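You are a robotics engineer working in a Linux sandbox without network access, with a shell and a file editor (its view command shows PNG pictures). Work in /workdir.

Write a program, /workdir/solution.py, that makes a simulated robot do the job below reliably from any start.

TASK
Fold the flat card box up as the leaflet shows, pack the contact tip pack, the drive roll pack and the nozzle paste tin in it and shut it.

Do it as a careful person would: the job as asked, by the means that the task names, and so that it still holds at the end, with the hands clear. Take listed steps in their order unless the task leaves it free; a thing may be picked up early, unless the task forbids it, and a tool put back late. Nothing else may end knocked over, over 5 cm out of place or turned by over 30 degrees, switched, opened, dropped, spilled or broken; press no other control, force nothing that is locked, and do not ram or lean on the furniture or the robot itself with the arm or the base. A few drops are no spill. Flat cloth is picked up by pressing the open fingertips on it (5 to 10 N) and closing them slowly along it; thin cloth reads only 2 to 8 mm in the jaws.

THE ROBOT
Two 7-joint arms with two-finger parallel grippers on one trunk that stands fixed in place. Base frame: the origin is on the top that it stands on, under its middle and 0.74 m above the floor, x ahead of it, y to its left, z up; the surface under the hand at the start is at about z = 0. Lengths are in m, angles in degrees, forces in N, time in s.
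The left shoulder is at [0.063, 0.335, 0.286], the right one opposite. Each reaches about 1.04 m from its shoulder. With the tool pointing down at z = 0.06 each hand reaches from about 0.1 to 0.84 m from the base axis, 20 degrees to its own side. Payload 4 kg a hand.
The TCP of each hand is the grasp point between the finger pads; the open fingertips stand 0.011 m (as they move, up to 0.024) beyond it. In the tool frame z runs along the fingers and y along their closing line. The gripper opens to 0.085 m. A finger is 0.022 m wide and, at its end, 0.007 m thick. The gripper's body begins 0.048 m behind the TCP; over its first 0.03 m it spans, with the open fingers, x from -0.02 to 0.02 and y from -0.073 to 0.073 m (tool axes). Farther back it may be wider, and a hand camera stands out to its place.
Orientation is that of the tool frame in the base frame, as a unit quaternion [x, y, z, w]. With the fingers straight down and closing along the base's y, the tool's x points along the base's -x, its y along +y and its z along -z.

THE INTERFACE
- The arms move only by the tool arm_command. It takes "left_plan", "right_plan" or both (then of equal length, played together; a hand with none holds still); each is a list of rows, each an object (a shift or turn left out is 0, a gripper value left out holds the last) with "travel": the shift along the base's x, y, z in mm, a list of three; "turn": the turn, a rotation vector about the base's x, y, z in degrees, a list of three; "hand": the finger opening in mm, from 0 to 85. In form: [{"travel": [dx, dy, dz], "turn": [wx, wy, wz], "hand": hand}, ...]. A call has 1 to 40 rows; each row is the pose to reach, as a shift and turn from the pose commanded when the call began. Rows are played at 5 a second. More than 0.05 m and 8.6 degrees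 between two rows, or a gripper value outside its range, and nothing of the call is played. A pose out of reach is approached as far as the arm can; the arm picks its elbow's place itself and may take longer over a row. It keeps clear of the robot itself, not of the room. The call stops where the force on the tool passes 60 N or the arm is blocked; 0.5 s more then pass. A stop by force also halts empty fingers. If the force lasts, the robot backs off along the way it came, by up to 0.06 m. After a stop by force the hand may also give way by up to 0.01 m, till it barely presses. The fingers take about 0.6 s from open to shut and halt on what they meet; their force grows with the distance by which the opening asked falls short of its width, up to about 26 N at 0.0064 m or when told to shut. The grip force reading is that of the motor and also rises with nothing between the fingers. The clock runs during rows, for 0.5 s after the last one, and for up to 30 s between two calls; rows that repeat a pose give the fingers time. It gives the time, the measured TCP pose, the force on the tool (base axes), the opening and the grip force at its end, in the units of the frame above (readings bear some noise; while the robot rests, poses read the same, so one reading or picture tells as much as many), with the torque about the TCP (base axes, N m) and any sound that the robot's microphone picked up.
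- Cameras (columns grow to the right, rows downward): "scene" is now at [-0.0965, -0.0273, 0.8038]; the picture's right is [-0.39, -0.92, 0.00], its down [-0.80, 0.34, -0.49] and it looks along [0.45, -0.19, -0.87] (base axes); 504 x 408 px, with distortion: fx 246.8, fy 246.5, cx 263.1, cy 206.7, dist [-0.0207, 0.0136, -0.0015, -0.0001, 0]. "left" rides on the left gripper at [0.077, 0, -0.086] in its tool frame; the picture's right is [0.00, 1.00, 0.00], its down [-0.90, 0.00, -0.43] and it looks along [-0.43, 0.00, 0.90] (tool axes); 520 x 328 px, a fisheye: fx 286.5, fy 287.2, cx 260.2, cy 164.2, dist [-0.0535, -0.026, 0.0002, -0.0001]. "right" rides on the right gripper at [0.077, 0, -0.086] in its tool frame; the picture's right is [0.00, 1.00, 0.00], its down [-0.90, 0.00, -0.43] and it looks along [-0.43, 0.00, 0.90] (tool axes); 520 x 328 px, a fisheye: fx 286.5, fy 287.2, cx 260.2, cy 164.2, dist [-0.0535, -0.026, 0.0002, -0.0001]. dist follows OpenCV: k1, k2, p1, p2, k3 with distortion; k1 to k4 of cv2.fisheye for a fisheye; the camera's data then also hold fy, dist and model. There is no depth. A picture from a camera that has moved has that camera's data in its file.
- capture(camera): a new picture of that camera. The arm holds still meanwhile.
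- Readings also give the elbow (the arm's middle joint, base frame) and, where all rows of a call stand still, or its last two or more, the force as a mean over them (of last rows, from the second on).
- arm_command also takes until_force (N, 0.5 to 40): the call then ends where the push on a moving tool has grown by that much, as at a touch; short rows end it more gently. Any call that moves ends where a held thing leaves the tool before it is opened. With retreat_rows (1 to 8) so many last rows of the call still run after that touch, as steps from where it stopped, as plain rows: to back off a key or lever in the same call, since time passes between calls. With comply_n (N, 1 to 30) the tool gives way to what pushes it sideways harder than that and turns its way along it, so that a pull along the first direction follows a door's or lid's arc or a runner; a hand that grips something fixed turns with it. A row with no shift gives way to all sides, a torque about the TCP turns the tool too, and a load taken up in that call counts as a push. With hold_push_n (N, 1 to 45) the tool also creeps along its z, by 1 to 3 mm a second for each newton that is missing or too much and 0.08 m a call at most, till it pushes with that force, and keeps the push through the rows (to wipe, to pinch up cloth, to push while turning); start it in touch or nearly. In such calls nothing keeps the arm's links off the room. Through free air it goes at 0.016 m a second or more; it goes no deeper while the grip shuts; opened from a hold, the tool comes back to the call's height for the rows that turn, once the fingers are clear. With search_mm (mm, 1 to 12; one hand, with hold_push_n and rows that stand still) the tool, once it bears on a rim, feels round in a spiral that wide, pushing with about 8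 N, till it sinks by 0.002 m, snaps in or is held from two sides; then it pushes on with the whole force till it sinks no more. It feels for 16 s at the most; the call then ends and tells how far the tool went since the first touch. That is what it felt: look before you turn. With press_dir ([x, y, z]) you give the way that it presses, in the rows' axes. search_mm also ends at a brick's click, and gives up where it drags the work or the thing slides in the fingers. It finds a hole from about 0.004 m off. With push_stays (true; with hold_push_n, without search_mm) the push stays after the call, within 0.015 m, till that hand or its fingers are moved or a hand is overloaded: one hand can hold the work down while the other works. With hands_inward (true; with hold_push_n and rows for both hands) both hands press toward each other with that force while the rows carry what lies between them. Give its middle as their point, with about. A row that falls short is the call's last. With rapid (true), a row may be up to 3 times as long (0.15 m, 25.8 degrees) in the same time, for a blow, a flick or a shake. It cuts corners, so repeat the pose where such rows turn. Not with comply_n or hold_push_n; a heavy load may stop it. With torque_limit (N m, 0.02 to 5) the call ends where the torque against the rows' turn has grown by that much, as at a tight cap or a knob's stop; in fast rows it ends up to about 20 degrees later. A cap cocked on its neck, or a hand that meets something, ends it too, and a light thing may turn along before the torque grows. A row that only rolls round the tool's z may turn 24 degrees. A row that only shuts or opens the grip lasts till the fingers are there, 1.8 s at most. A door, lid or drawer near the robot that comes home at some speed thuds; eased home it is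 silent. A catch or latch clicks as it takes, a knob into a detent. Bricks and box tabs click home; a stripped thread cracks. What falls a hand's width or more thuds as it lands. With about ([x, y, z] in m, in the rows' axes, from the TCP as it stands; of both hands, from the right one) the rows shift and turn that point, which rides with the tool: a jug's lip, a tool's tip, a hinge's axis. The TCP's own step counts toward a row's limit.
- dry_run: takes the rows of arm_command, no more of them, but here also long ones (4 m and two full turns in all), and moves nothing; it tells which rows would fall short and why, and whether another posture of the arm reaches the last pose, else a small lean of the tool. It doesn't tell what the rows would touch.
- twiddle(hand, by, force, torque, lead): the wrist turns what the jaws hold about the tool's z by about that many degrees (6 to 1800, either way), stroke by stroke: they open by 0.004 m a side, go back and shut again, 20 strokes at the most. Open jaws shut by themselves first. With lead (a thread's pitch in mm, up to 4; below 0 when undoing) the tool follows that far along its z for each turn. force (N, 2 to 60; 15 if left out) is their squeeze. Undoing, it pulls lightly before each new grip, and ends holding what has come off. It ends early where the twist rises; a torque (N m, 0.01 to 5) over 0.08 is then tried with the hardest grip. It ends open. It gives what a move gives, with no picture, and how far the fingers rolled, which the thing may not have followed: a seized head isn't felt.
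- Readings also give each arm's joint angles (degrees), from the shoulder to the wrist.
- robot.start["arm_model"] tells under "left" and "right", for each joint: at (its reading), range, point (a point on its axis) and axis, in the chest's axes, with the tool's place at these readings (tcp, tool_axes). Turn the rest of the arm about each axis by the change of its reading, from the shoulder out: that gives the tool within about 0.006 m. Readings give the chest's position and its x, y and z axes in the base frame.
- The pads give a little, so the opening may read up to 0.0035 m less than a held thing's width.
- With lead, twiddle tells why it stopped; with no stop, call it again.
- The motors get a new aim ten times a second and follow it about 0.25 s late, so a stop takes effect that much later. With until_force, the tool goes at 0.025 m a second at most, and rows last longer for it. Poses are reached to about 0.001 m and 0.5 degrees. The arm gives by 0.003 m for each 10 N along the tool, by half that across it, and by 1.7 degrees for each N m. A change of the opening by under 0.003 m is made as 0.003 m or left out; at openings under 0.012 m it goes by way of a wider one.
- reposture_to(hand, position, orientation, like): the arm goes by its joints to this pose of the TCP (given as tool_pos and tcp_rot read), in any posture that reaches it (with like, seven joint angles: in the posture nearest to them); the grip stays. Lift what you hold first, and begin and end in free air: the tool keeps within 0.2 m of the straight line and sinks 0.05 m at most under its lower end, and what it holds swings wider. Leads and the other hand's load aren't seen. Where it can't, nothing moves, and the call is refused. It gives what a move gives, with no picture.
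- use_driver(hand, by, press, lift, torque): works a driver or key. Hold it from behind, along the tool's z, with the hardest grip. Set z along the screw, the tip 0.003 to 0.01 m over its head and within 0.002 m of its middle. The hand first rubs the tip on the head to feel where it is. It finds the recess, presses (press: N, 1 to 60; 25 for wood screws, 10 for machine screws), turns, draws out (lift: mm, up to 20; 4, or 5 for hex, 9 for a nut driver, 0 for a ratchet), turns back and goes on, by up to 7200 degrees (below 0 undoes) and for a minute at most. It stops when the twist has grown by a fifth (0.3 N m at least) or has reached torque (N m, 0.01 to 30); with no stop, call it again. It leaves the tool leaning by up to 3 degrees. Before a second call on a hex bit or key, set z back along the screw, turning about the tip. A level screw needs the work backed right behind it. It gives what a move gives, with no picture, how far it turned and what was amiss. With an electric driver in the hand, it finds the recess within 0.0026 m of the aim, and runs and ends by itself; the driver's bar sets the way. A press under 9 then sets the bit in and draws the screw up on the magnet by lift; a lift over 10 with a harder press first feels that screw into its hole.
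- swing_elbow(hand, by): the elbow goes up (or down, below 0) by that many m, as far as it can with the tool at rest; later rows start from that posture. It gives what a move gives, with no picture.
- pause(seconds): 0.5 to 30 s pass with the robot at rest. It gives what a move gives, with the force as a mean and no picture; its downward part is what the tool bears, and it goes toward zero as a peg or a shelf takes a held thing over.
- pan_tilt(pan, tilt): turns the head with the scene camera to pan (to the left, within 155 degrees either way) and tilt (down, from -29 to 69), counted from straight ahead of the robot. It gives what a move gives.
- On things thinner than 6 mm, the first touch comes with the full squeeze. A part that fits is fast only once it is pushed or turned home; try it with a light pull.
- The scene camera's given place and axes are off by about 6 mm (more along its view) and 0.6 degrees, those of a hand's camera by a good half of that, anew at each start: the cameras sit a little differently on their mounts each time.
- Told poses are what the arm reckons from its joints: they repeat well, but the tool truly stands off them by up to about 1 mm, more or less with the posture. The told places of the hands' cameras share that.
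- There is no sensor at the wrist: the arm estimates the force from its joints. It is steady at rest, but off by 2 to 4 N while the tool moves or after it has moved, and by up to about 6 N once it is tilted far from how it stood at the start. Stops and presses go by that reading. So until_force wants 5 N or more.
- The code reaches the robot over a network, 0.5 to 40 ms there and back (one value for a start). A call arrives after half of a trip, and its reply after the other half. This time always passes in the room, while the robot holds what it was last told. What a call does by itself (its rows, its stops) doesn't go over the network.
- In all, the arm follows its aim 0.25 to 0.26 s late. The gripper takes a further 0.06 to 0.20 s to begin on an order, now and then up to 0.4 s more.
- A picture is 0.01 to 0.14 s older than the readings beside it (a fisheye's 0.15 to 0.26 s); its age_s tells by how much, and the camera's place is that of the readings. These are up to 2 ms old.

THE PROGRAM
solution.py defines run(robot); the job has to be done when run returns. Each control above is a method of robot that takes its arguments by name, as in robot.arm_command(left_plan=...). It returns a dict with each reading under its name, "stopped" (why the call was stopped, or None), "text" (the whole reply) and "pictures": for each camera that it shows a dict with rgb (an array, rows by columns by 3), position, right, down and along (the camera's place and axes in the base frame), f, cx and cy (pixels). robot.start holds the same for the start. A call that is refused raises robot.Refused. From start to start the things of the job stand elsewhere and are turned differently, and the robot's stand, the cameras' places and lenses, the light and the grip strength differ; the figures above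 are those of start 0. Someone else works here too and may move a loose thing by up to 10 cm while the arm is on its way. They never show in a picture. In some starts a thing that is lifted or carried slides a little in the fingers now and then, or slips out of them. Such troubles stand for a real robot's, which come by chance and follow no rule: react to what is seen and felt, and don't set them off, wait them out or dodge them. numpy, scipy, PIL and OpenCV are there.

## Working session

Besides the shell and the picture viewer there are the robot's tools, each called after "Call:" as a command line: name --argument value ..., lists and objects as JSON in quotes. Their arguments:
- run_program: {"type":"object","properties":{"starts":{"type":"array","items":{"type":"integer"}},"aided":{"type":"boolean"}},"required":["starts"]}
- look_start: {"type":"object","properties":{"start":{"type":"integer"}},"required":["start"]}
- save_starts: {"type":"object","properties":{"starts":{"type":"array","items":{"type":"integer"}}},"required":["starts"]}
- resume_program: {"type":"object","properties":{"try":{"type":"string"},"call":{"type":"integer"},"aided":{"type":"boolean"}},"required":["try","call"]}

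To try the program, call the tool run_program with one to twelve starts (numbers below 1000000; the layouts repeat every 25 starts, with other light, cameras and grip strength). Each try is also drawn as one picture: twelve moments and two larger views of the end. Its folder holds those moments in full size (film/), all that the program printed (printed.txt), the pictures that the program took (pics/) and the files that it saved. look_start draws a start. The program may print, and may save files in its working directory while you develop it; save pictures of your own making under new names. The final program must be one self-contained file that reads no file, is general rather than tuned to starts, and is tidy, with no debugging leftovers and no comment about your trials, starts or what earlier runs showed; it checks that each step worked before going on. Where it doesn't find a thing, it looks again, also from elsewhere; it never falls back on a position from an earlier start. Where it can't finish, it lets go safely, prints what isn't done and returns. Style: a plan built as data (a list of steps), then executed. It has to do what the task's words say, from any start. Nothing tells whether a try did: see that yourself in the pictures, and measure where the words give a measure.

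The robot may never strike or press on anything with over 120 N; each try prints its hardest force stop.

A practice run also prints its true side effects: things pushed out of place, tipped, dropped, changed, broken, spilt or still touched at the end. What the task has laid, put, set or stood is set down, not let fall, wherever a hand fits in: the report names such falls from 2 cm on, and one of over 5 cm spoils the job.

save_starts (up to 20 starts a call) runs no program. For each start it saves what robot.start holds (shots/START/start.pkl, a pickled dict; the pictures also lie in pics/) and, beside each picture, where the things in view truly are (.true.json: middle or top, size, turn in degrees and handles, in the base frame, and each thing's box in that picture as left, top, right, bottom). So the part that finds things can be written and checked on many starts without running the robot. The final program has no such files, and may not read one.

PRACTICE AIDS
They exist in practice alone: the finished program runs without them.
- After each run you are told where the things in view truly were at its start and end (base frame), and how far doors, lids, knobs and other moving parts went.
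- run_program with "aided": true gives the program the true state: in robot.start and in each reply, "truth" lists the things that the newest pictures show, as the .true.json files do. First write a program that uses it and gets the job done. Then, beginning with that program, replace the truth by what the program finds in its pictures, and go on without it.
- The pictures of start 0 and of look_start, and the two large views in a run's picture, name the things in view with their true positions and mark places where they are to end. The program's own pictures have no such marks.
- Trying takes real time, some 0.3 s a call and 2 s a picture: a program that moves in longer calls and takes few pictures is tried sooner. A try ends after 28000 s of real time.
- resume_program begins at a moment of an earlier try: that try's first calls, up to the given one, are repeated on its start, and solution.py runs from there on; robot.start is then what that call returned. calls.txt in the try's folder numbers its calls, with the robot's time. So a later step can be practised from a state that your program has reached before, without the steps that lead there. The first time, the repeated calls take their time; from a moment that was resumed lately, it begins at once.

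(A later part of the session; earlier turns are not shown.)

```bash
cd /workdir; cat src/i_steps.py
```

```text
# ---------------------------------------------------------------- the steps

FLOOR_SPOTS = (-50, -25, 0, 25, 50)
LID_FOOTING = np.array([(-50, 150, 0), (50, 150, 0), (-50, 265, 0), (50, 265, 0)], float)


class Fold:
    """A step that folds part of the box with one hand while the other holds the box down."""
    press = 34
    result, accepted = {}, {}

    def __init__(self):
        self.jobs = {}

    def job(self, shape, scene):
        key = frozenset(shape.items())
        if key not in self.jobs:
            self.jobs[key] = self.make_job(shape)
        return self.jobs[key]

    def crowding(self, scene):
        return {name for name, frame in scene.items.items() if apart(frame, scene.box)[0] < 420}

    def perform(self, cell, choice):
        cell.take_hold(choice, self.press)
        try:
            self.act(cell, choice, choice.work)
        finally:
            cell.let_go()
            cell.eyes.doubt(shift=3, yaw=1.5, expected=self.result)

    def set_ajar(self, cell, choice, creases, crease, length, lift, enough):
        """Tips a panel up till it is seen to stand far enough off the table; the last of the creases is its own."""
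        for _ in range(4):
            angles = {name: cell.scene.angles.get(name, 0) for name in creases}
            angle = sum(angles.values())
            if angle >= enough:
                return
            tip_up(cell.rig, choice.work.hand, Stroke(choice.work, cell.scene.box), crease, length, angle * (angle > 5), lift)
            cell.let_go()
            cell.eyes.doubt(shift=3, yaw=1.5, expected={**angles, creases[-1]: enough + 8})
            cell.take_hold(choice, self.press)
        raise Trouble("the finger keeps slipping off the card's edge")

    def is_done(self, cell):
        cell.inspect(self.accepted)
        return all(low <= cell.scene.angles.get(name, 0) <= high for name, (low, high) in self.accepted.items())


class RaiseSide(Fold):
    def __init__(self, sx):
        super().__init__()
        self.panel, self.ears = ("side", sx), [("ear", sx, sy) for sy in (1, -1)]
        self.result = {self.panel: 90, **dict.fromkeys(self.ears, -38)}
        self.accepted = {self.panel: (84, 102)}

    def __str__(self):
        return f"raise the {'right' if self.panel[1] > 0 else 'left'} side"

    def make_job(self, shape):
        states = [{**shape, self.panel: side, **dict.fromkeys(self.ears, ear)}
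                  for side, ear in ((10, 0), (25, 0), (45, 0), (90, 0), (115, 0), (140, 0), (155, -60), (120, -30), (90, -30))]
        return Job(lifting_ways(self.panel, WALL_HEIGHT, (0, -30, 30), [(10, 35), (-22, 22), (30, 80)]),
                   holding_ways(FLOOR_SPOTS, (-30, 0, 30), states), states)

    def act(self, cell, choice, work):
        self.set_ajar(cell, choice, [self.panel], 0, WALL_HEIGHT, 70, 20)
        fold_over(cell.rig, work.hand, Stroke(work, cell.scene.box), WALL_HEIGHT, 159, 5)


class FoldEar(Fold):
    def __init__(self, sx, sy):
        super().__init__()
        self.panel = ("ear", sx, sy)
        self.result, self.accepted = {self.panel: 90}, {self.panel: (80, 115)}

    def __str__(self):
        return f"fold the {'right' if self.panel[1] > 0 else 'left'} {'back' if self.panel[2] > 0 else 'front'} ear in"

    def make_job(self, shape):
        states = [{**shape, self.panel: angle} for angle in (-28, 0, 45, 90, 130, 170)]
        return Job(ear_ways(*self.panel[1:]), holding_ways(FLOOR_SPOTS, (-45, 0, 45), states), states)

    def act(self, cell, choice, work):
        fold_ear(cell.rig, work.hand, work, cell.scene.box)


class RollFront(Fold):
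    result = {"front": 89.5, "top": 81.5, "inner": 97.5}
    accepted = {"front": (84, 96), "top": (70, 110), "inner": (75, 110)}

    def __str__(self):
        return "roll the front wall over the ears and lock it"

    def make_job(self, shape):
        states = [{**shape, "front": front, "top": top, "inner": top} for front, top in ((0, 6), (12, 15), (45, 10), (90, 0), (90, 25), (90, 45), (90, 70))]
        keys = [(60, 70), (-20, 85), (68, 24, 24), (0, 58, 24), (-5, 20, -13), (-3, 85)]
        return Job(lifting_ways("front", -INNER_EDGE - WALL_Y, (0, -15, 15), keys, 50),
                   holding_ways((-25, 0, 25), (0, 25, 45), states), states)

    def act(self, cell, choice, work):
        if cell.scene.angles.get("front", 0) < 32:
            self.set_ajar(cell, choice, list(self.result), -INNER_EDGE - WALL_Y - 55, 55, 84, 30)
            swing_front(cell.rig, work.hand, Stroke(work, cell.scene.box))
        iron_top(cell.rig, work.hand, Stroke(work, cell.scene.box))
        if lock_front(cell.rig, work.hand, Stroke(work, cell.scene.box)):
            self.accepted = {"front": self.accepted["front"]}

    def is_done(self, cell):
        if super().is_done(cell):
            cell.eyes.lock({**dict.fromkeys(cell.shape, 90), **self.result})
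            return True
        return False


class CreaseBack(Fold):
    result = {"back": 6, "lid": 9, "flap": 42}
    accepted = {"flap": (20, 75)}
    raised = False

    def __str__(self):
        return "fold the back wall up and lay the lid back"

    def make_job(self, shape):
        creases = ((0, 0), (14, 56), (52, 39), (90, 22), (55, 18))
        states = [{**shape, "back": back, "lid": lid, "flap": 90 - back - lid} for back, lid in creases + ((7, 9), (0, 26), (30, 15))]
        keys = [tuple(lid_point(back, lid, FLAP_Y - LID_Y) + (-4, 22)) for back, lid in creases]
        return Job(lifting_ways("back", FLAP_Y + TUCK - WALL_Y, (0, -25, 25), keys, 50),
                   holding_ways((-25, 0, 25), (-25, 0, 25), states), states, LID_FOOTING)

    def act(self, cell, choice, work):
        raise_back(cell.rig, work.hand, PadStroke(work, cell.scene.box))
        self.raised = True

    def is_done(self, cell):
        return self.raised and super().is_done(cell)


class FoldLidEdge(Fold):
    """Folds a wing or the flap, with the lid pressed flat."""

    def __init__(self, name, panel, slides, overfold, rest, accepted):
        super().__init__()
        self.panel, self.name, self.slides, self.overfold = panel, name, slides, overfold
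        self.result, self.accepted = {panel: rest}, {panel: accepted}

    def __str__(self):
        return self.name

    def make_job(self, shape):
        states = [{**shape, "back": 0, "lid": 0, self.panel: angle} for angle in np.linspace(15, self.overfold, 5)]
        return Job(lifting_ways(self.panel, TUCK, self.slides, [(10, 30), (-22, 18), (30, 80)]),
                   holding_ways(FLOOR_SPOTS, (170, 185, 200, 220), states), states, LID_FOOTING)

    def act(self, cell, choice, work):
        self.set_ajar(cell, choice, [self.panel], 0, TUCK, 70, 20)
        fold_over(cell.rig, work.hand, Stroke(work, cell.scene.box), TUCK, self.overfold, 5)


class ShutLid(Fold):
    press = 9
    result = {"back": 89, "lid": 92, "flap": 87}
    accepted = {"back": (84, 96), "lid": (85, 100)}

    def __str__(self):
        return "shut the lid and tuck it in"

    def make_job(self, shape):
        creases = ((7, 9), (30, 25), (50, 35), (72, 40), (90, 90))
        return Job(pushing_ways(), tucking_ways(), [{**shape, "back": back, "lid": lid} for back, lid in creases])

    def act(self, cell, choice, work):
        shut_lid(cell.rig, work.hand, Stroke(work, cell.scene.box), Stroke(choice.hold, cell.scene.box))
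        cell.rig.nudge(work.hand, 60 * Z)


class Carry:
    """A step that takes an item from one place to another."""
    result = {}

    def __init__(self, name):
        self.name = name

    def perform(self, cell, choice):
        pick, place = choice.work, choice.work.detail["place"]
        self.pick_up(cell, pick)
        try:
            cell.rig.nudge(pick.hand, 80 * Z, carrying=True)
            cell.go(place)
            self.deliver(cell, place)
        except Trouble:
            if self.is_held(cell.rig, pick.hand):
                self.put_back(cell, pick)
            raise

    def put_back(self, cell, pick):
        with suppress(Trouble):
            cell.go(pick)
        cell.rig.nudge(pick.hand, -cell.rig.aim[pick.hand][2, 3] * Z, step=6, until_force=6)
        cell.rig.grip(pick.hand, pick.opening)

    def is_held(self, rig, hand):
        return abs(rig.opening(hand) - ITEMS[self.name].size[1]) < 8

    def pick_up(self, cell, pick):
        rig = cell.rig
        cell.go(pick)
        rig.grip(pick.hand, pick.opening)
        above, down = cell.eyes.watch_item(self.name, pick.hand, within=25) @ pick.poses
        rig.move(pick.hand, above, shifted(down, 30 * Z))
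        rig.move(pick.hand, down, step=8, until_force=8)
        if rig.aim[pick.hand][2, 3] < down[2, 3] + 5:
            rig.grip(pick.hand, 0)
        del cell.scene.items[self.name]
        if not self.is_held(rig, pick.hand):
            rig.grip(pick.hand, pick.opening)
            raise Trouble(f"the fingers did not close on the {self.name}")

    def set_down(self, rig, hand, poses, opening, leeway):
        above, down = poses
        rig.move(hand, above, carrying=True)
        if self.is_held(rig, hand):
            rig.move(hand, shifted(down, -1.5 * Z), step=6, until_force=6)
        if not self.is_held(rig, hand):
            raise Trouble(f"the {self.name} slipped out of the fingers")
        if rig.aim[hand][2, 3] > down[2, 3] + leeway:
            raise Trouble(f"the {self.name} met something on its way down")
        log('   placed', rig.opening(hand), rig.force(hand), rig.measured(hand)[:3, 3] - down[:3, 3])
        rig.grip(hand, opening)
        rig.move(hand, above)


class Pack(Carry):
    def __init__(self, name, slot):
        super().__init__(name)
        self.slot = pose([*slot, CARD], turn(Z, 90))

    def __str__(self):
        return f"pack the {self.name}"

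    def job(self, shape, scene):
        return PackingJob(self.name, [(self.slot, 0)], shape, scene)

    def crowding(self, scene):
        return {name for name, frame in scene.items.items() if apart(frame, scene.items[self.name])[0] < 100} - {self.name}

    def deliver(self, cell, place):
        cell.eyes.watch_box([place.hand], within=12)
        self.set_down(cell.rig, place.hand, cell.scene.box @ place.poses, place.opening, 24)
        cell.packed[self.name] = place.detail["item"]
        cell.eyes.doubt(shift=2, yaw=1)

    def is_done(self, cell):
        way = None
        for _ in range(3 if self.name in cell.packed else 0):
            found = cell.eyes.item_in_box(self.name)
            if found is not None:
                log('   in box', found[:2, 3], round(yaw_of(found)))
                cell.packed[self.name] = found
                return True
            way = cell.view(cell.scene.box[:3, 3], 270, unlike=way)
        cell.packed.pop(self.name, None)
        return False


class SetAside(Carry):
    """Moves an item that leaves too little room for the work on the box."""

    def __str__(self):
        return f"set the {self.name} aside"

    def crowding(self, scene):
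        return set()

    def job(self, shape, scene):
        spots = bench_points(scene, 60)
        spots = spots[(scene.inset(spots) > 70) & (scene.distance(spots + 20 * Z) > 90) & (norm(spots - scene.box[:3, 3]) > 500)]
        axes = scene.items[self.name][:3, :3]
        places = [(np.linalg.inv(scene.box) @ pose(spot, axes), norm(spot - scene.items[self.name][:3, 3]) / 2000) for spot in spots]
        job = PackingJob(self.name, places, shape, scene)
        job.moves_with_box = False
        return job

    def deliver(self, cell, place):
        self.set_down(cell.rig, place.hand, cell.scene.box @ place.poses, place.opening, 8)
        cell.scene.items[self.name] = cell.scene.box @ place.detail["item"]

    def is_done(self, cell):
        return self.name in cell.scene.items


def make_plan():
    """The stages in the leaflet's order. The steps of one stage may be done in any order."""
    return [
        [RaiseSide(sx) for sx in (1, -1)],
        [FoldEar(sx, sy) for sx in (1, -1) for sy in (1, -1)],
        [RollFront()],
        [FoldLidEdge("bend the lid's flap up as a handle", "flap", (0, -25, 25), 94, 48, (36, 80))],
        [CreaseBack()],
        [FoldLidEdge("fold the lid's right wing", ("wing", 1), (20, 0), 161, 92, (86, 105)),
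         FoldLidEdge("fold the lid's left wing", ("wing", -1), (-20, 0), 161, 92, (86, 105)),
         FoldLidEdge("fold the lid's flap", "flap", (0, -25, 25), 120, 65, (58, 76))],
        [Pack("contact tip pack", (-30, -25))],
        [Pack("drive roll pack", (30, -18))],
        [Pack("nozzle paste tin", (-24, 41))],
        [ShutLid()]]


def next_step(cell, plan, unmoved):
    """The step to do now and how. Items that leave no room for it are first set aside, each once at the most."""
    while True:
        crowding = plan[0][0].crowding(cell.scene) & unmoved
        step, choice = cell.prepare(plan[0], plan[1] if len(plan) > 1 else [], bool(crowding))
        if choice.work:
            return step, choice
        if crowding:
            plan.insert(0, [SetAside(name) for name in sorted(crowding)])
            unmoved -= crowding
        elif isinstance(step, SetAside):
            del plan[0]
        else:
            raise Trouble(f"the hands cannot get into place to {step}")


MOST_ATTEMPTS = 9


def execute(cell, plan):
    """Works through the plan, taking each step out of it once it is seen to be done."""
    attempts, step, choice, unmoved = 0, None, None, set(ITEMS)
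    while plan and attempts <= MOST_ATTEMPTS:
        save_state(cell, plan)
        try:
            cell.take_stock()
            if step in plan[0] and step.is_done(cell):
                print(f"Done: {step}", cell.rig.reading['clock'], cpu())
                cell.shape.update(step.result)
                plan[0].remove(step)
                plan[:], attempts = [stage for stage in plan if stage], 0
                continue
            if attempts < MOST_ATTEMPTS:
                if step in plan[0]:
                    print(f"Once more: {step}")
                    choice.shun()
                step, choice = next_step(cell, plan, unmoved)
                step.perform(cell, choice)
        except Trouble as trouble:
            print(f"Setback: {trouble}")
            cell.let_go()
        attempts += 1


def run(robot):
    cell, plan = Cell(robot), make_plan()
    execute(cell, plan)
    with suppress(Trouble):
        cell.stand_clear()
    for stage in plan:
        for step in stage:
            print(f"Not done: {step}")
```

```bash
cd /workdir; cat src/h_cell.py src/e_rig.py
```

```text
# ---------------------------------------------------------------- getting box and hands into place

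class Cell:
    """The robot at its bench."""

    def __init__(self, robot):
        self.rig, self.scene = Rig(robot), Scene()
        self.eyes = Eyes(self.rig, self.scene)
        self.shape = {}      # the angles that the steps done so far are meant to leave
        self.packed = {}     # the items in the box, in the box frame
        # Each hand first looks at the blank from two sides, which shows how its camera sits.
        self.first_looks = [(hand, None) for hand in HANDS]

    def lift(self, hand, height=80):
        """Takes the load off the hand and raises it clear of the box."""
        here = self.rig.measured(hand)
        if here[2, 3] < height - 5:
            self.rig.move(hand, here, shifted(here, 5 * Z), shifted(here, (height - here[2, 3]) * Z), step=15)

    def park(self, hand, bodies):
        """Takes the arm to the nearest resting place on its own side that is well clear of the bodies."""
        side = np.sign(SHOULDER[hand][1])
        rests = [Way(pose(SHOULDER[hand] * vec(1, 1, 0) + turn(Z, side * bearing) @ vec(radius, 0, 0) + height * Z,
                          upright(turn(Z, side * bearing + spin) @ X))[None], 85)
                 for radius, height, bearing, spin in product((240, 330, 450), (200, 340), range(-100, 141, 20), range(0, 360, 90))]
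        postures = np.array([way.joints[0] for way in rate(hand, rests, np.eye(4), self.scene) if way.merit > 0.8])
        gap = body_gap(body_balls(hand, postures, 85), np.concatenate([bodies, self.rig.body(OTHER[hand])[None]])).min(1)
        cost = norm((postures - self.rig.posture(hand)) * Router.WEIGHTS) + 3 * np.maximum(100 - gap, 0)
        for _ in range(6):
            posture = postures[cost.argmin()]
            if self.rig.travel(hand, posture, self.scene, 400):
                return
            cost += np.maximum(120 - 2 * norm((postures - posture) * Router.WEIGHTS), 0)
        raise NoRoute(f"the {hand} arm has no way to a resting place")

    def go(self, *ways):
        """Takes the arms to where their ways begin; an arm that has none gets out of the way."""
        for hand in HANDS:
            self.lift(hand)
        for attempt in range(3):
            with suppress(NoRoute):
                if attempt == 2:
                    self.stand_clear()
                for way in ways[::-1] if attempt or len(ways) == 1 else ():
                    other, bodies = OTHER[way.hand], body_balls(way.hand, way.joints, way.opening)
                    if attempt or body_gap(bodies, self.rig.body(other)[None]).min() < 45:
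                        self.park(other, bodies)
                for order in (ways, ways[::-1])[:len(ways)]:
                    if all(self.rig.travel(way.hand, way.joints[0], self.scene, 1500 if attempt else 300) for way in order):
                        return
        raise NoRoute("there is no free route for the arms")

    def stand_clear(self):
        """Takes both arms away from where they are, and out of the head's sight of the box."""
        for hand in HANDS:
            with suppress(OutOfReach):
                self.lift(hand, 170)
        sight = [] if self.scene.box is None else [np.linspace(HEAD, apply(self.scene.box, y * Y), len(BALL_RADII)) for y in (-90, 200)]
        waiting = list(HANDS)
        for hand in HANDS + HANDS[:1]:
            if hand in waiting:
                with suppress(NoRoute):
                    self.park(hand, np.array(sight or [self.rig.body(hand)]))
                    waiting.remove(hand)

    def view(self, point, distance, hands=HANDS, unlike=None):
        """Takes a hand to where its camera looks down on the point, turned away from an earlier view; gives the way."""
        ways = viewing_ways(point, distance)
        if unlike:
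            ways = [replace(way, cost=way.cost + 0.6 * way.poses[0][:3, 0] @ unlike.poses[0][:3, 0]) for way in ways]
        way = best_single(ways, np.eye(4), self.scene, hands)
        if way:
            self.go(way)
            self.rig.grip(way.hand, way.opening)
        return way

    def take_stock(self):
        """Looks for all that is not known well enough to go on."""
        eyes = self.eyes
        if eyes.lost:
            if eyes.panorama:
                self.stand_clear()
            eyes.survey()
        while self.first_looks:
            hand, unlike = self.first_looks[0]
            way = self.view(apply(self.scene.box, 65 * Y), 330, [hand], unlike)
            self.first_looks[:1] = [(hand, way)] if way and not unlike else []
            eyes.panorama.append(eyes.watch_box([hand])[0])
            if not self.first_looks:
                eyes.sharpen()
        if eyes.handled:
            eyes.watch_box(HANDS)
        for name in ITEMS:
            if name not in self.scene.items and name not in self.packed:
                self.search(name)

    def search(self, name):
        """Looks for the item with the head, and with the hands' cameras wherever the bench has not been seen bare."""
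        self.eyes.look_round()
        if self.eyes.note_items(self.eyes.panorama, [name]):
            return
        for point in self.eyes.likely_places(name):
            way = self.view(point, 330)
            if way and self.eyes.spot_item(name, point, [way.hand]):
                return
        raise Trouble(f"the {name} is nowhere to be seen")

    def inspect(self, creases):
        """Looks at the panels of these creases from close by and from several sides, as long as one is in doubt."""
        way = None
        for _ in range(3):
            name = next((name for name in creases if name in self.eyes.unseen), None)
            if name:
                middle = apply(self.scene.box @ panel_frames(self.scene.angles)[name], PANELS[name].outline.mean(0))
                log('   inspect', short(name))
                way = self.view(middle, 270, unlike=way)
                self.eyes.watch_box(HANDS)

    def grips(self):
        """Ways to take hold of the box for a slide, and whether they can turn it."""
        walls = [name for name in (("side", 1), ("side", -1), "front") if name in self.shape]
        return (pinching_ways(walls), True) if walls else (holding_ways((0,), (30, 55), [], (0, 12, 26)), False)

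    def slide(self, goal):
        grips, pinch = self.grips()
        way = find_slide(self.scene.box, goal, grips, self.scene)
        if way is None:
            raise Trouble("the box cannot be slid to its place")
        log('slide', way.hand, round(way.merit, 2), unapply(self.scene.box, goal[:3, 3])[:2], round(wrap(yaw_of(goal) - yaw_of(self.scene.box))), 'pinch' if pinch else 'DRAG')
        self.go(way)
        self.rig.grip(way.hand, way.opening)
        self.eyes.watch_box([way.hand], within=12)
        (slide_by_wall if pinch else drag_flat)(self.rig, way.hand, way.detail["grip"], self.scene.box, goal)
        self.scene.box = goal
        self.eyes.doubt(shift=10 if pinch else 40, yaw=3 if pinch else 8)
        self.eyes.watch_box([way.hand])

    def prepare(self, steps, later, choosy):
        """Picks one of the steps and how to do it. If none goes well where the box lies, slides it.

        A choosy search leaves out cramped places and awkward postures."""
        jobs, least = [step.job(self.shape, self.scene) for step in steps], 0.3 if choosy else FAIR
        for wanted in (GOOD, 0.3, least, least, least):
            choices = [job.choose(self.scene.box, self.scene) for job in jobs]
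            step, choice = max(zip(steps, choices), key=lambda option: option[1].merit)
            if choice.merit > wanted or not jobs[0].moves_with_box:
                break
            shape = {name: angle for done in [self.shape] + [step.result for step in steps] for name, angle in done.items()}
            slides = Stations(self.scene, *self.grips()).find(
                jobs, [step.job(shape, self.scene) for step in later], max(choice.merit + 0.12, least), 28 * choosy)
            if not slides:
                break
            for slide in slides:
                self.slide(slide.detail["goal"])
            choice = Choice()
        if choice.merit < least:
            return step, Choice()
        log('choice', step, round(choice.merit, 2), choice.work.hand, choice.work.poses[1][:3, 3], choice.work.poses[1][:3, 2], *(['hold', choice.hold.poses[1][:3, 3], choice.hold.poses[1][:3, 2]] if choice.hold else []))
        return step, choice

    def take_hold(self, choice, force):
        """Brings both hands over the box, looks at it once more and presses it down with one of them."""
        rig, hold = self.rig, choice.hold
        self.go(hold, choice.work)
        rig.play({hand: [(rig.aim[hand], 0)] for hand in HANDS if rig.opening(hand) > 2} or {hold.hand: [rig.aim[hold.hand]]})
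        self.eyes.watch_box(HANDS, within=12)
        rig.move(hold.hand, self.scene.box @ hold.poses[0], shifted(self.scene.box @ hold.poses[1], 6 * Z))
        rig.bear(hold.hand, self.scene.box @ hold.poses[1], -force * Z, 12)

    def let_go(self):
        """Frees both hands from whatever they touch or pinch. One that is in the other's way gets a second turn."""
        for hand in HANDS + HANDS[:1]:
            with suppress(Trouble):
                if 1 < self.rig.opening(hand) < 15:
                    self.rig.move(hand, self.rig.measured(hand), (self.rig.measured(hand), 30))
                self.lift(hand)


# ---------------------------------------------------------------- driving the robot

MOST_GIVE = 28     # an arm that lags its aim by much more counts as blocked


class Rig:
    """The robot in this program's units, with the poses last commanded."""

    def __init__(self, robot):
        self.robot, self.reading = robot, robot.start
        self.aim = {hand: self.measured(hand) for hand in HANDS}
        self.heard = ""

    def measured(self, hand):
        axes = Rotation.from_quat(self.reading[hand + "_tcp_rot"]).as_matrix()
        return pose(1000 * np.array(self.reading[hand + "_tool_pos"]) + TCP_TO_TIP * axes[:, 2], axes)

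    def force(self, hand):
        return np.array(self.reading[hand + "_contact_force"])

    def opening(self, hand):
        return 1000 * self.reading[hand + "_gripper_width"]

    def is_holding(self, hand):
        return self.opening(hand) > 12 and self.reading[hand + "_finger_force"] > 8

    def posture(self, hand):
        return nearest_posture(hand, self.aim[hand], np.array(self.reading[hand + "_joint angles"]))

    def body(self, hand):
        return body_balls(hand, self.posture(hand), self.opening(hand))

    def call(self, control, **arguments):
        try:
            return getattr(self.robot, control)(**arguments)
        except self.robot.Refused as refusal:
            self.aim = {hand: self.measured(hand) for hand in HANDS}
            raise Trouble(f"the robot refused: {refusal}") from None

    def take(self, reply, hands=(), may_stop=False):
        self.reading = reply
        self.heard += " ".join(re.findall("heard:(.*)", reply["text"]))
        log_reply(self, reply)
        if reply["stopped"] or "out of reach" in reply["text"]:
            self.aim.update({hand: self.measured(hand) for hand in (HANDS if reply["stopped"] else hands)})
            if not reply["stopped"]:
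                raise OutOfReach("a pose was out of reach")
            if not may_stop:
                raise Trouble(f"the arm {reply['stopped']}")

    def rows(self, hand, waypoints, step):
        """Poses and openings, one for each row; a waypoint is a pose or a pose with an opening."""
        rows, last = [], self.aim[hand]
        for waypoint in waypoints:
            target, opening = waypoint if isinstance(waypoint, tuple) else (waypoint, None)
            distance, angle = apart(last, target)
            count = max(1, int(np.ceil(max(distance / step, angle / 8) - 1e-6)))
            rows += [(between(last, target, (k + 1) / count), opening) for k in range(count)]
            last = target
        return rows

    def play(self, plans, step=30, carrying=False, **options):
        """Moves the hands together, each through its waypoints."""
        rows = {hand: self.rows(hand, waypoints, step) for hand, waypoints in plans.items()}
        first, count = 0, max(map(len, rows.values()))
        while first < count:
            arguments = {}
            for hand, all_rows in rows.items():
                begin, plan = self.aim[hand], []
                for k in range(first, min(first + 40, count)):
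                    target, opening = all_rows[min(k, len(all_rows) - 1)]
                    spin = Rotation.from_matrix(target[:3, :3] @ begin[:3, :3].T).as_rotvec()
                    plan.append({"travel": ((target - begin) @ vec(0, 0, -TCP_TO_TIP, 1))[:3].tolist(),
                                 "turn": np.degrees(spin).tolist()})
                    if opening is not None:
                        plan[-1]["hand"] = float(opening)
                arguments[hand + "_plan"], self.aim[hand] = plan, target
            reply = self.call("arm_command", **arguments, **options)
            let_go, idle = re.search(r"row (\d+).*held thing left", reply["stopped"] or ""), {
                hand: [self.aim[hand]] for hand in HANDS if hand not in plans}
            self.take(reply, plans, "until_force" in options or (let_go and not carrying))
            if let_go:
                if idle:
                    self.play(idle, 8)
                remaining = {hand: all_rows[min(first + int(let_go[1]) - 1, len(all_rows) - 1):] for hand, all_rows in rows.items()}
                return self.play(remaining, step + 1, **options)
            if reply["stopped"]:
                return
            first += 40

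    def move(self, hand, *waypoints, **options):
        self.play({hand: waypoints}, **options)

    def push(self, hand, *waypoints, limit=20):
        """Moves the hand slowly against card, which should give way before the force grows by the limit."""
        self.move(hand, *waypoints, step=8, until_force=limit)
        if self.reading["stopped"]:
            raise Trouble("the card did not give way")

    def nudge(self, hand, shift, **options):
        self.move(hand, shifted(self.aim[hand], shift), **options)

    def grip(self, hand, opening):
        self.move(hand, (self.aim[hand], opening))

    def wait(self, seconds):
        self.take(self.call("pause", seconds=seconds))

    def loaded(self, hand, target, force):
        """The pose to ask for so that the fingertips push with that force when they are at the target."""
        give = compliance(hand, self.posture(hand)) @ force
        return shifted(target, give * min(1, MOST_GIVE / max(norm(give), 1)))

    def bear(self, hand, target, force, leeway):
        """Pushes with the force from about the target on, till the fingertips go no further. Gives their pose."""
        direction, here = unit(force), target
        for _ in range(6):
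            self.move(hand, self.loaded(hand, here, force), step=5)
            further = (self.measured(hand) - here)[:3, 3] @ direction
            here = shifted(here, further * direction)
            log_bear(self, hand, further, force)
            if abs((here - target)[:3, 3] @ direction) > leeway:
                break
            if abs(further) < 1:
                return here
        raise Trouble("the hand found nothing to bear on where it should be")

    def insist(self, hand):
        """Makes up for how far the arm gives under its load."""
        target = self.aim[hand][:3, 3]
        for _ in range(3):
            missing = target - self.measured(hand)[:3, 3]
            if np.linalg.norm(missing) < 1 or np.linalg.norm(self.force(hand)) > 24:
                break
            self.nudge(hand, missing)

    def travel(self, hand, goal, scene, attempts=600):
        """Takes the arm to the posture through free air; False if there is no route."""
        if np.abs(goal - self.posture(hand)).max() < 0.5:
            return True
        for caution in (15, 40, 65):
            router = Router(hand, scene, self.opening(hand), self.body(OTHER[hand]), caution)
            route = router.route(self.posture(hand), goal, attempts)
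            if route is None:
                break
            with suppress(OutOfReach):
                for joints in router.strides(route):
                    self.stride(hand, joints)
                return True
        return False

    def stride(self, hand, joints):
        """Goes by the joints; where the robot won't, as it is close to the other arm, by rows along the same path."""
        path = forward(hand, np.linspace(self.posture(hand), joints, 9))[0]
        try:
            reply = self.call(
                "reposture_to", hand=hand, position=(apply(path[-1], -TCP_TO_TIP * Z) / 1000).tolist(),
                orientation=Rotation.from_matrix(path[-1, :3, :3]).as_quat().tolist(), like=joints.tolist())
        except Trouble:
            log('   by rows', hand)
            return self.move(hand, *path[1:])
        self.aim[hand] = path[-1]
        self.take(reply, [hand])
        log_stride(self, hand, joints)
```

```bash
cd /workdir; cat src/f3_eyes.py; cat dev/debug.py dev/e0.py dev/e.py dev/mk.sh dev/cb.py
```

```text
# ---------------------------------------------------------------- keeping track of things

HEAD = vec(-120, 0, 800)


class Eyes:
    """Keeps the scene up to date from the cameras."""

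    def __init__(self, rig, scene):
        self.rig, self.scene, self.tracker = rig, scene, Tracker(scene)
        self.loose = set()     # creases that have been folded and are free to swing
        self.unseen = {}       # creases that have been worked and not seen since, with their angles before
        self.lost = True       # whether the box has to be looked for afresh
        self.handled = False   # whether it has been handled since the last look
        self.faced, self.panorama = None, []

    def picture(self, camera):
        hiding = {hand: np.r_[:10] if hand == camera else np.r_[:len(BALL_RADII)] for hand in HANDS}
        balls = np.vstack([np.column_stack([self.rig.body(hand), BALL_RADII])[hiding[hand]] for hand in HANDS] + [TRUNK_BALLS])
        balls = np.vstack([balls] + [(*self.rig.aim[hand][:3, 3], 42) for hand in HANDS if self.rig.is_holding(hand)])
        reply = self.rig.call("capture", camera=camera)
        log_picture(self, camera, reply)
        return View(self.tracker.cameras[camera], reply["pictures"][camera], self.scene, balls[:, :3], balls[:, 3] + 3)

    def turn_head(self, pan, tilt):
        self.rig.take(self.rig.call("pan_tilt", pan=float(np.clip(pan, -150, 150)), tilt=float(min(tilt, 68))))

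    def look(self, point, hands):
        """Pictures from the hands and from the head, which turns toward the point."""
        if self.faced is None or norm(point - self.faced) > 150:
            x, y, z = point - HEAD
            self.turn_head(np.degrees(np.arctan2(y, x)), np.degrees(np.arctan2(-z, np.hypot(x, y))))
            self.faced = point
        self.rig.wait(0.5)
        return [self.picture(camera) for camera in (*hands, "scene")]

    def look_round(self):
        self.faced, self.panorama = None, []
        for pan in (-144, -72, 0, 72, 144):
            self.turn_head(pan, 58)
            self.rig.wait(0.5)
            self.panorama.append(self.picture("scene"))

    def survey(self):
        """Finds the bench, the leaflet, the box and those items that the head can see."""
        scene = self.scene
        self.look_round()
        if scene.bench is None:
            scene.bench, scene.bench_half = find_bench(self.panorama)
            scene.leaflet = find_leaflet(self.panorama, scene.bench, scene.bench_half - 90, 40)
        self.note_items(self.panorama, [name for name in ITEMS if scene.box is None])
        self.place_box_afresh()

    def sharpen(self):
        """Goes over the first pictures again, once it is known how the cameras sit."""
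        self.scene.leaflet = find_leaflet(self.panorama, self.scene.leaflet, (24, 24), 5)
        self.note_items(self.panorama)

    def doubt(self, shift, yaw, expected=()):
        """Takes note that the box has been handled, and of the angles that this was meant to leave."""
        self.handled, self.tracker.spread = True, self.tracker.widened(shift, yaw, dict.fromkeys(self.loose, 3.5))
        for name in expected:
            self.unseen.setdefault(name, self.scene.angles.get(name, 0))
            self.tracker.settle(name, expected[name], 3)
            self.loose.add(name)

    def lock(self, angles):
        """Takes note of creases that are now held at known angles."""
        for name, angle in angles.items():
            self.tracker.settle(name, angle, 0.6)
            self.unseen.pop(name, None)
            self.loose.discard(name)

    def trial(self, views, box, expected, shift, creases):
        """A fit that begins with a search over the whole range of the creases, given with their earlier angles."""
        guesses = [{**expected, **{name: before + share * (expected[name] - before) for name, before in creases.items()}}
                   for share in np.linspace(1, 0, 9 if creases else 1)]
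        angles, leads = max(guesses, key=lambda angles: agreement(views, box, angles) + 2 * CLEAR_LEAD * (angles is guesses[0])), {}
        for name in sorted(creases, key=CREASES.index):
            angles[name], leads[name] = scan_crease(views, box, angles, name, 360)
        spread = self.tracker.widened(shift, shift / 4, {name: 3 if lead > CLEAR_LEAD else 8 for name, lead in leads.items()})
        return self.tracker.fit(views, box, angles, spread), leads

    def trials(self, views, boxes, shifts):
        """Rounds of fits from these places, which take ever less for granted."""
        expected = self.scene.angles
        doubtful = {**{name: expected[name] for name in self.loose}, **self.unseen}
        for shift, creases in [(shift, self.unseen) for shift in shifts] + [(6, doubtful)]:
            yield [self.trial(views, box, expected, shift, creases) for box in boxes]
        if self.unseen:
            rough = [rough_fit(views, box, expected, list(self.unseen)) for box in boxes]
            yield [self.trial(views, box, angles, 4, {name: angles[name] for name in doubtful}) for box, angles in rough]

    def locate(self, views, boxes, shifts):
        """Takes over the best fit of the box to the views; the box is lost if none matches them."""
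        fits = []
        for trials in self.trials(views, boxes, shifts):
            fits += trials
            fit, leads = max(fits, key=lambda trial: trial[0].match - 0.003 * len(trial[1]))
            if fit.match > 0.88:
                break
        self.lost = fit.match < 0.8
        if not self.lost:
            self.tracker.adopt(fit)
            for name in leads:
                angle, lead = scan_crease(views, fit.box, fit.angles, name, 18)
                self.tracker.settle(name, angle, 2 if lead > CLEAR_LEAD else 8)
                if min(lead, leads[name] + 2) > CLEAR_LEAD:
                    self.unseen.pop(name, None)
        log_leads(self, leads, fit)
        log_box(self, f'{len(boxes)}x{len(fits)//len(boxes)}')

    def place_box_afresh(self):
        """Finds the box in the head's pictures, whichever way round it lies."""
        views = sorted(self.panorama, key=lambda view: -view.at(view.card, bench_points(self.scene, 20)).sum())[:2]
        self.locate(views, find_box(views, self.scene), [12])
        self.handled = True
        if self.lost:
            raise Trouble("the box does not look as it should")

    def watch_box(self, hands, within=np.inf):
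        """Sees where the box is and how it is folded; it is a setback if it is not within so much of where it was."""
        before = self.scene.box
        views, self.handled = self.look(apply(before, 60 * Y), hands), False
        self.locate(views, [before], [1.5, 12])
        if self.lost or apart(before, self.scene.box) @ vec(1, 2) > within:
            raise Trouble("the box is not where it was")
        self.check_items(views)
        return views

    def note_items(self, views, names=ITEMS):
        """Looks for the items all over the bench; gives those that it finds."""
        found = {name: find_item(views, name, bench_points(self.scene, 8, 14)) for name in names}
        found = {name: frame for name, frame in found.items() if frame is not None}
        self.scene.items.update(found)
        log_items(self, found)
        return found

    def check_items(self, views):
        """Forgets an item's place if the table is bare there, and looks for it again."""
        for name, frame in list(self.scene.items.items()):
            if max(view.at(-view.kind, apply(frame, item_points(ITEMS[name], -9, 9))).mean() for view in views) > 0.75:
                del self.scene.items[name]
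                log('   gone', name)
                self.note_items(views, [name])

    def spot_item(self, name, point, hands):
        return name in self.note_items(self.look(point, hands), [name])

    def watch_item(self, name, hand, within):
        """How the item's place differs from what was known, as a shift and turn; it is a setback if that is much."""
        before = self.scene.items.pop(name)
        if not self.spot_item(name, before[:3, 3], [hand]):
            raise Trouble(f"the {name} is no longer there")
        now = self.scene.items[name]
        spin = 0 if ITEMS[name].round else (yaw_of(now) - yaw_of(before) + 90) % 180 - 90
        if apart(before, now)[0] > within or abs(spin) > 20:
            raise Trouble(f"the {name} is not where it was")
        return flat_pose(*now[:2, 3], yaw_of(before) + spin) @ np.linalg.inv(before)

    def item_in_box(self, name):
        """The item's frame in the box frame, if it is seen to lie in the box."""
        box = self.scene.box
        found = find_item(self.look(box[:3, 3], HANDS), name, apply(box, patch(*[np.arange(-64, 65, 8)] * 2, 17)))
        return None if found is None else np.linalg.inv(box) @ found

    def likely_places(self, name):
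        """Where the head saw most of the item's colour, then the middles of the parts of the bench that it did not see bare."""
        scene, spots = self.scene, bench_points(self.scene, 10, 9)
        spots = spots[(scene.distance(spots) > 15) & (scene.inset(spots) > 30)]
        tint = np.max([view.at(item_tint(view, name) * ~view.blind_pixels(), spots) for view in self.panorama], 0)
        places = [spots[tint.argmax()]]
        spots = spots[(np.max([view.at(-view.kind, spots) for view in self.panorama], 0) < 0.5) & (scene.box_distance(spots) > 20)][::2]
        while len(spots) and len(places) < 9:
            near = norm(spots[:, None] - spots) < 170
            cluster = near[near.sum(1).argmax()]
            places.append(spots[cluster].mean(0))
            spots = spots[~cluster]
        return places


# ---------------------------------------------------------------- DEVELOPMENT ONLY
import time, json, pickle
np.set_printoptions(precision=1,suppress=True,linewidth=150)
def log(*a): print(*a)
def cpu(): return f'cpu {time.process_time():.0f}'
MOCK=False; VERBOSE=False; RIG=None
def log_reply(rig,o):
    if not MOCK:
        with open('contact.txt','a') as f:
            for h in HANDS: f.write(json.dumps(dict(h=h,t=o['clock'],aim=rig.aim[h].round(4).tolist(),m=rig.measured(h).round(4).tolist(),F=list(o[h+'_contact_force']),T=list(o[h+'_torque']),q=list(o[h+'_joint angles']),w=o[h+'_gripper_width'],stop=o['stopped']))+'\n')
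    for l in o['text'].split('\n'):
        k=l.split(':')[0]
        if k in('clock','chest position','chest axes','head pan, tilt') or k.startswith(('left_','right_')) or 'joints allow' in k or 'as much as was asked' in l or not l: continue
        print('   !',o['clock'],l[:170])
def log_stride(rig,h,q):
    d=np.array(rig.reading[h+'_joint angles'])-q
    if np.abs(d).max()>12 or VERBOSE: print('  stride',h,rig.reading['clock'],np.round(q),'off',np.round(d))
def log_fit(tr,match,change): tr.match=match
def log_bear(rig,h,further,force):
    if VERBOSE: print('     bear',round(further,1),'want',force,'felt',-rig.force(h))
TN={'front wall':'front','wall top':'top','inner wall':'inner','back wall':'back','lid':'lid','lid flap':'flap'}
for _n,_s in(('right',1),('left',-1)):
    TN[_n+' side']=('side',_s); TN[_n+' lid wing']=('wing',_s); TN[_n+' front ear']=('ear',_s,-1); TN[_n+' back ear']=('ear',_s,1)
def short(k): return k if isinstance(k,str) else 'RL'[k[1]<0]+('' if len(k)<3 else 'bf'[k[2]<0])+k[0]
def read_truth(T):
    out=dict(angles={},items={})
    for t in T:
        if 'centre' not in t: continue
        n=t['name']; f=flat_pose(t['centre'][0]*1000,t['centre'][1]*1000,t.get('yaw',0))
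        if 'now' in t: out['angles'][TN[n[14:]]]=t['now']
        elif n=='flat card box':
            tilt=t['tilt']; out['tilt']=tilt; out['box']=f@flat_pose(0,-WALL_Y*(1-cos_sin(tilt)[0]),0)
        elif n=='leaflet': out['leaflet']=f
        elif n in ITEMS: out['items'][n]=f; out[n]=t
    return out
def peek(tag,only=('back','lid','flap','wing')):
    if MOCK: return
    T=read_truth(RIG.robot.capture(camera='left').get('truth',[])+RIG.robot.capture(camera='right').get('truth',[]))
    print('  peek',tag,' '.join(sorted(f'{short(k)}={v:.0f}' for k,v in T['angles'].items() if any(o in short(k) for o in only))),*[RIG.force(h) for h in HANDS])
_print=print
def print(*a,**k):
    if MOCK: return _print(*a,**k)
    with open('log.txt','a') as f: _print(*a,file=f)
    if LOUD or str(a[0]).startswith(('Setback','Traceback','Once more')) or (str(a[0]).startswith('Not done') and not SAID): _print(*a)
    if str(a[0]).startswith('Not done'): SAID.append(1)
LOUD=False; SAID=[]
def save_state(cell,plan):
    e=cell.eyes
    with open(MOCK+'.pkl' if MOCK else 'states.pkl','ab') as f: pickle.dump(dict(clock=cell.rig.reading['clock'],scene=cell.scene.__dict__,shape=cell.shape,packed=cell.packed,plan=[[str(s) for s in st] for st in plan],
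        eyes={k:getattr(e,k,None) for k in('loose','unseen','lost','handled')},spread=hasattr(e,'tracker') and e.tracker.spread,cams=hasattr(e,'tracker') and {k:c.__dict__ for k,c in e.tracker.cameras.items()},first=len(cell.first_looks)),f)
def restore(robot,folder):
    global LOUD; LOUD=True
    S=[]
    with open('/workdir/runs/'+folder+'/states.pkl','rb') as f:
        while True:
            try: S.append(pickle.load(f))
            except EOFError: break
    s=[s for s in S if s['clock']<=robot.start['clock']+.05][-1]; cell=Cell(robot); cell.scene.__dict__.update(s['scene']); cell.shape,cell.packed=s['shape'],s['packed']
    cell.eyes.__dict__.update(s['eyes']); cell.eyes.tracker.spread=s['spread']; cell.first_looks=[]; cell.eyes.panorama=[None]
    for k,c in s['cams'].items(): cell.eyes.tracker.cameras[k].__dict__.update(c)
    names=sum(s['plan'],[]); plan=[[x for x in st if str(x) in names] for st in make_plan()]
    return cell,[st for st in plan if st]
_run=run
def run(robot):
    try: _run(robot)
    except Exception:
        import traceback; print('Traceback '+' | '.join(l.strip() for l in traceback.format_exc().split('\n') if l.strip() and not set(l.strip())<=set('~^'))[-420:])
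TRUTH=dict(angles={},items={}); FRESH=[]; LOOK=[0]
def log_picture(eyes,camera,reply):
    global RIG; RIG=eyes.rig; t=reply.get('truth',[]); FRESH.extend(t)
    if MOCK: return
    pic=dict(reply['pictures'][camera]); pic['rgb']=cv2.imencode('.png',pic['rgb'])[1]; e=eyes
    with open('looks.pkl','ab') as f:
        pickle.dump(dict(n=LOOK[0],cam=camera,pic=pic,truth=t,reading={k:v for k,v in e.rig.reading.items() if k not in('pictures','truth','text','arm_model')},scene=e.scene.__dict__,
            eyes={k:getattr(e,k) for k in('loose','unseen')},spread=e.tracker.spread,cams={k:c.__dict__ for k,c in e.tracker.cameras.items()}),f)
def log_leads(eyes,leads,fit): eyes.leads=leads; eyes.tracker.match=fit.match
def fresh_truth():
    T=read_truth(FRESH); TRUTH['angles'].update(T['angles']); TRUTH['items'].update(T['items']); return T
def log_box(eyes,tag):
    T=fresh_truth(); sc=eyes.scene; out=[]; FRESH.clear()
    if 'box' in T and sc.box is not None: out.append(f"err {unapply(T['box'],sc.box[:3,3])[:2]} {wrap(yaw_of(sc.box)-yaw_of(T['box'])):.1f}"+(f" TILT {T['tilt']}" if T['tilt']>2 else ''))
    for k in CREASES:
        a=sc.angles.get(k,0); t=T['angles'].get(k)
        if k in eyes.leads or (t is not None and abs(a-t)>5): out.append(f"{short(k)} {a:.0f}"+('' if t is None else f"({t:.0f})"+'!'*int(abs(a-t)>8))+(f" c{eyes.leads[k]:.0f}" if k in eyes.leads else '')+'?'*(k in eyes.unseen))
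    log(f"  look {LOOK[0]} t{eyes.rig.reading['clock']:.0f} {'LOST ' if eyes.lost else ''}{tag} m{eyes.tracker.match:.2f} sd{eyes.tracker.place_error():.1f}",*out); LOOK[0]+=1
def log_items(eyes,found):
    fresh_truth(); T=TRUTH
    if found: log('  items',LOOK[0],*[n[:3]+(f" {apart(f,T['items'][n])[0]:.1f}/{0 if ITEMS[n].round else (yaw_of(f)-yaw_of(T['items'][n])+90)%180-90:.0f}" if n in T['items'] else f' {f[:2,3]}') for n,f in found.items()])
    if found: LOOK[0]+=1
def exp(robot):
    global RIG,LOUD
    LOUD=True
    cell=Cell(robot); rig=RIG=cell.rig
    T=read_truth(robot.capture(camera='left').get('truth',[])+robot.capture(camera='right').get('truth',[])+robot.capture(camera='scene').get('truth',[]))
    hand=min(HANDS,key=lambda h:rig.force(h)[2]); box=T['box']@flat_pose(0,OFF,0)
    for h in HANDS:
        if h!=hand: rig.aim[h]=rig.measured(h)
    x=unapply(box,rig.aim[hand][:3,3])[0]
    frame=crease_frame('front',round(x/15)*15); 
    if abs(frame[0,3]-x)>8: frame=crease_frame('front',-round(x/15)*15)
    stroke=Stroke(Way(None,0,0,{'frame':frame,'axes':turn(Y,-LEAN0)@(box@frame)[:3,:3].T@rig.aim[hand][:3,:3]}),box)
    W=('front','top','inner')
    def pk(tag):
        T=read_truth(robot.capture(camera='left').get('truth',[])+robot.capture(camera='right').get('truth',[]))
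        print(tag,[round(T['angles'].get(k,-1)) for k in W],'at',unapply(stroke.frame,rig.measured(hand)[:3,3])[::2],'F',(rig.force(hand)@stroke.frame[:3,:3])[::2],'w',round(rig.opening(hand),1),rig.reading[hand+'_finger_force'],rig.heard)
    pk('start')
    def go(*pts,**k): rig.move(hand,*[stroke.at(*p) for p in pts],**k); pk(pts[-1])
    def shut(*pts,w=0): rig.move(hand,*[(stroke.at(*p)[0],w) for p in pts],step=8); pk(pts[-1])
    body(rig,hand,stroke,pk,go,shut)
_run=exp; OFF=0
LEAN0=-13
def body(rig,hand,stroke,pk,go,shut):
    shut(*SQUEEZE)
    shut((-19,22,17,6)); shut((-17,24,14,12)); shut((-16,25,11,18))
    go((-27,18,40,0),(-27,18,40,0)); go((-37, 16, 39, -12),(-31, 15, 33, -13)); go((-27, 15, 29, -13))
    for p in ((-25,17,26,-8),(-23,19,22,-3),(-21,21,19,3),(-18,23,15,9),(-15.5,24,10,14)): go(p)
    shut((-15.5,24,10,14))
#!/bin/bash
# dev build (real eyes, logs errors against truth when aided): dev/mk.sh [extra files]
cd /workdir; cat src/[a-i]*.py dev/debug.py "$@" > solution.py
# contact log in the true box frame: dev/cb.py DIR t0 t1 [hand]
import sys,json,pickle
from load import *
d,t0,t1=sys.argv[1],float(sys.argv[2]),float(sys.argv[3]); hs=sys.argv[4:] or['left','right']
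B=[]
with open(d+'/looks.pkl','rb') as f:
    while True:
        try: r=pickle.load(f)
        except Exception: break
        T=read_truth(r['truth'])
        if 'box' in T: B.append((r['reading']['clock'],T['box']))
box=[b for t,b in B if t<=t0+.1][-1] if any(t<=t0+.1 for t,b in B) else B[0][1]
print('box',box[:2,3],round(yaw_of(box)))
R=box[:3,:3]
for l in open(d+'/contact.txt'):
    r=json.loads(l)
    if t0<=r['t']<=t1 and r['h'] in hs:
        a,m=np.array(r['aim']),np.array(r['m']); print(r['t'],r['h'][0],'m',unapply(box,m[:3,3]),'aim-m',(a[:3,3]-m[:3,3])@R,'rot',np.degrees(Rotation.from_matrix(a[:3,:3]@m[:3,:3].T).as_rotvec())@R,'F',np.array(r['F'])@R,'w',round(r['w']*1000,1),(r['stop'] or '')[:30])
```

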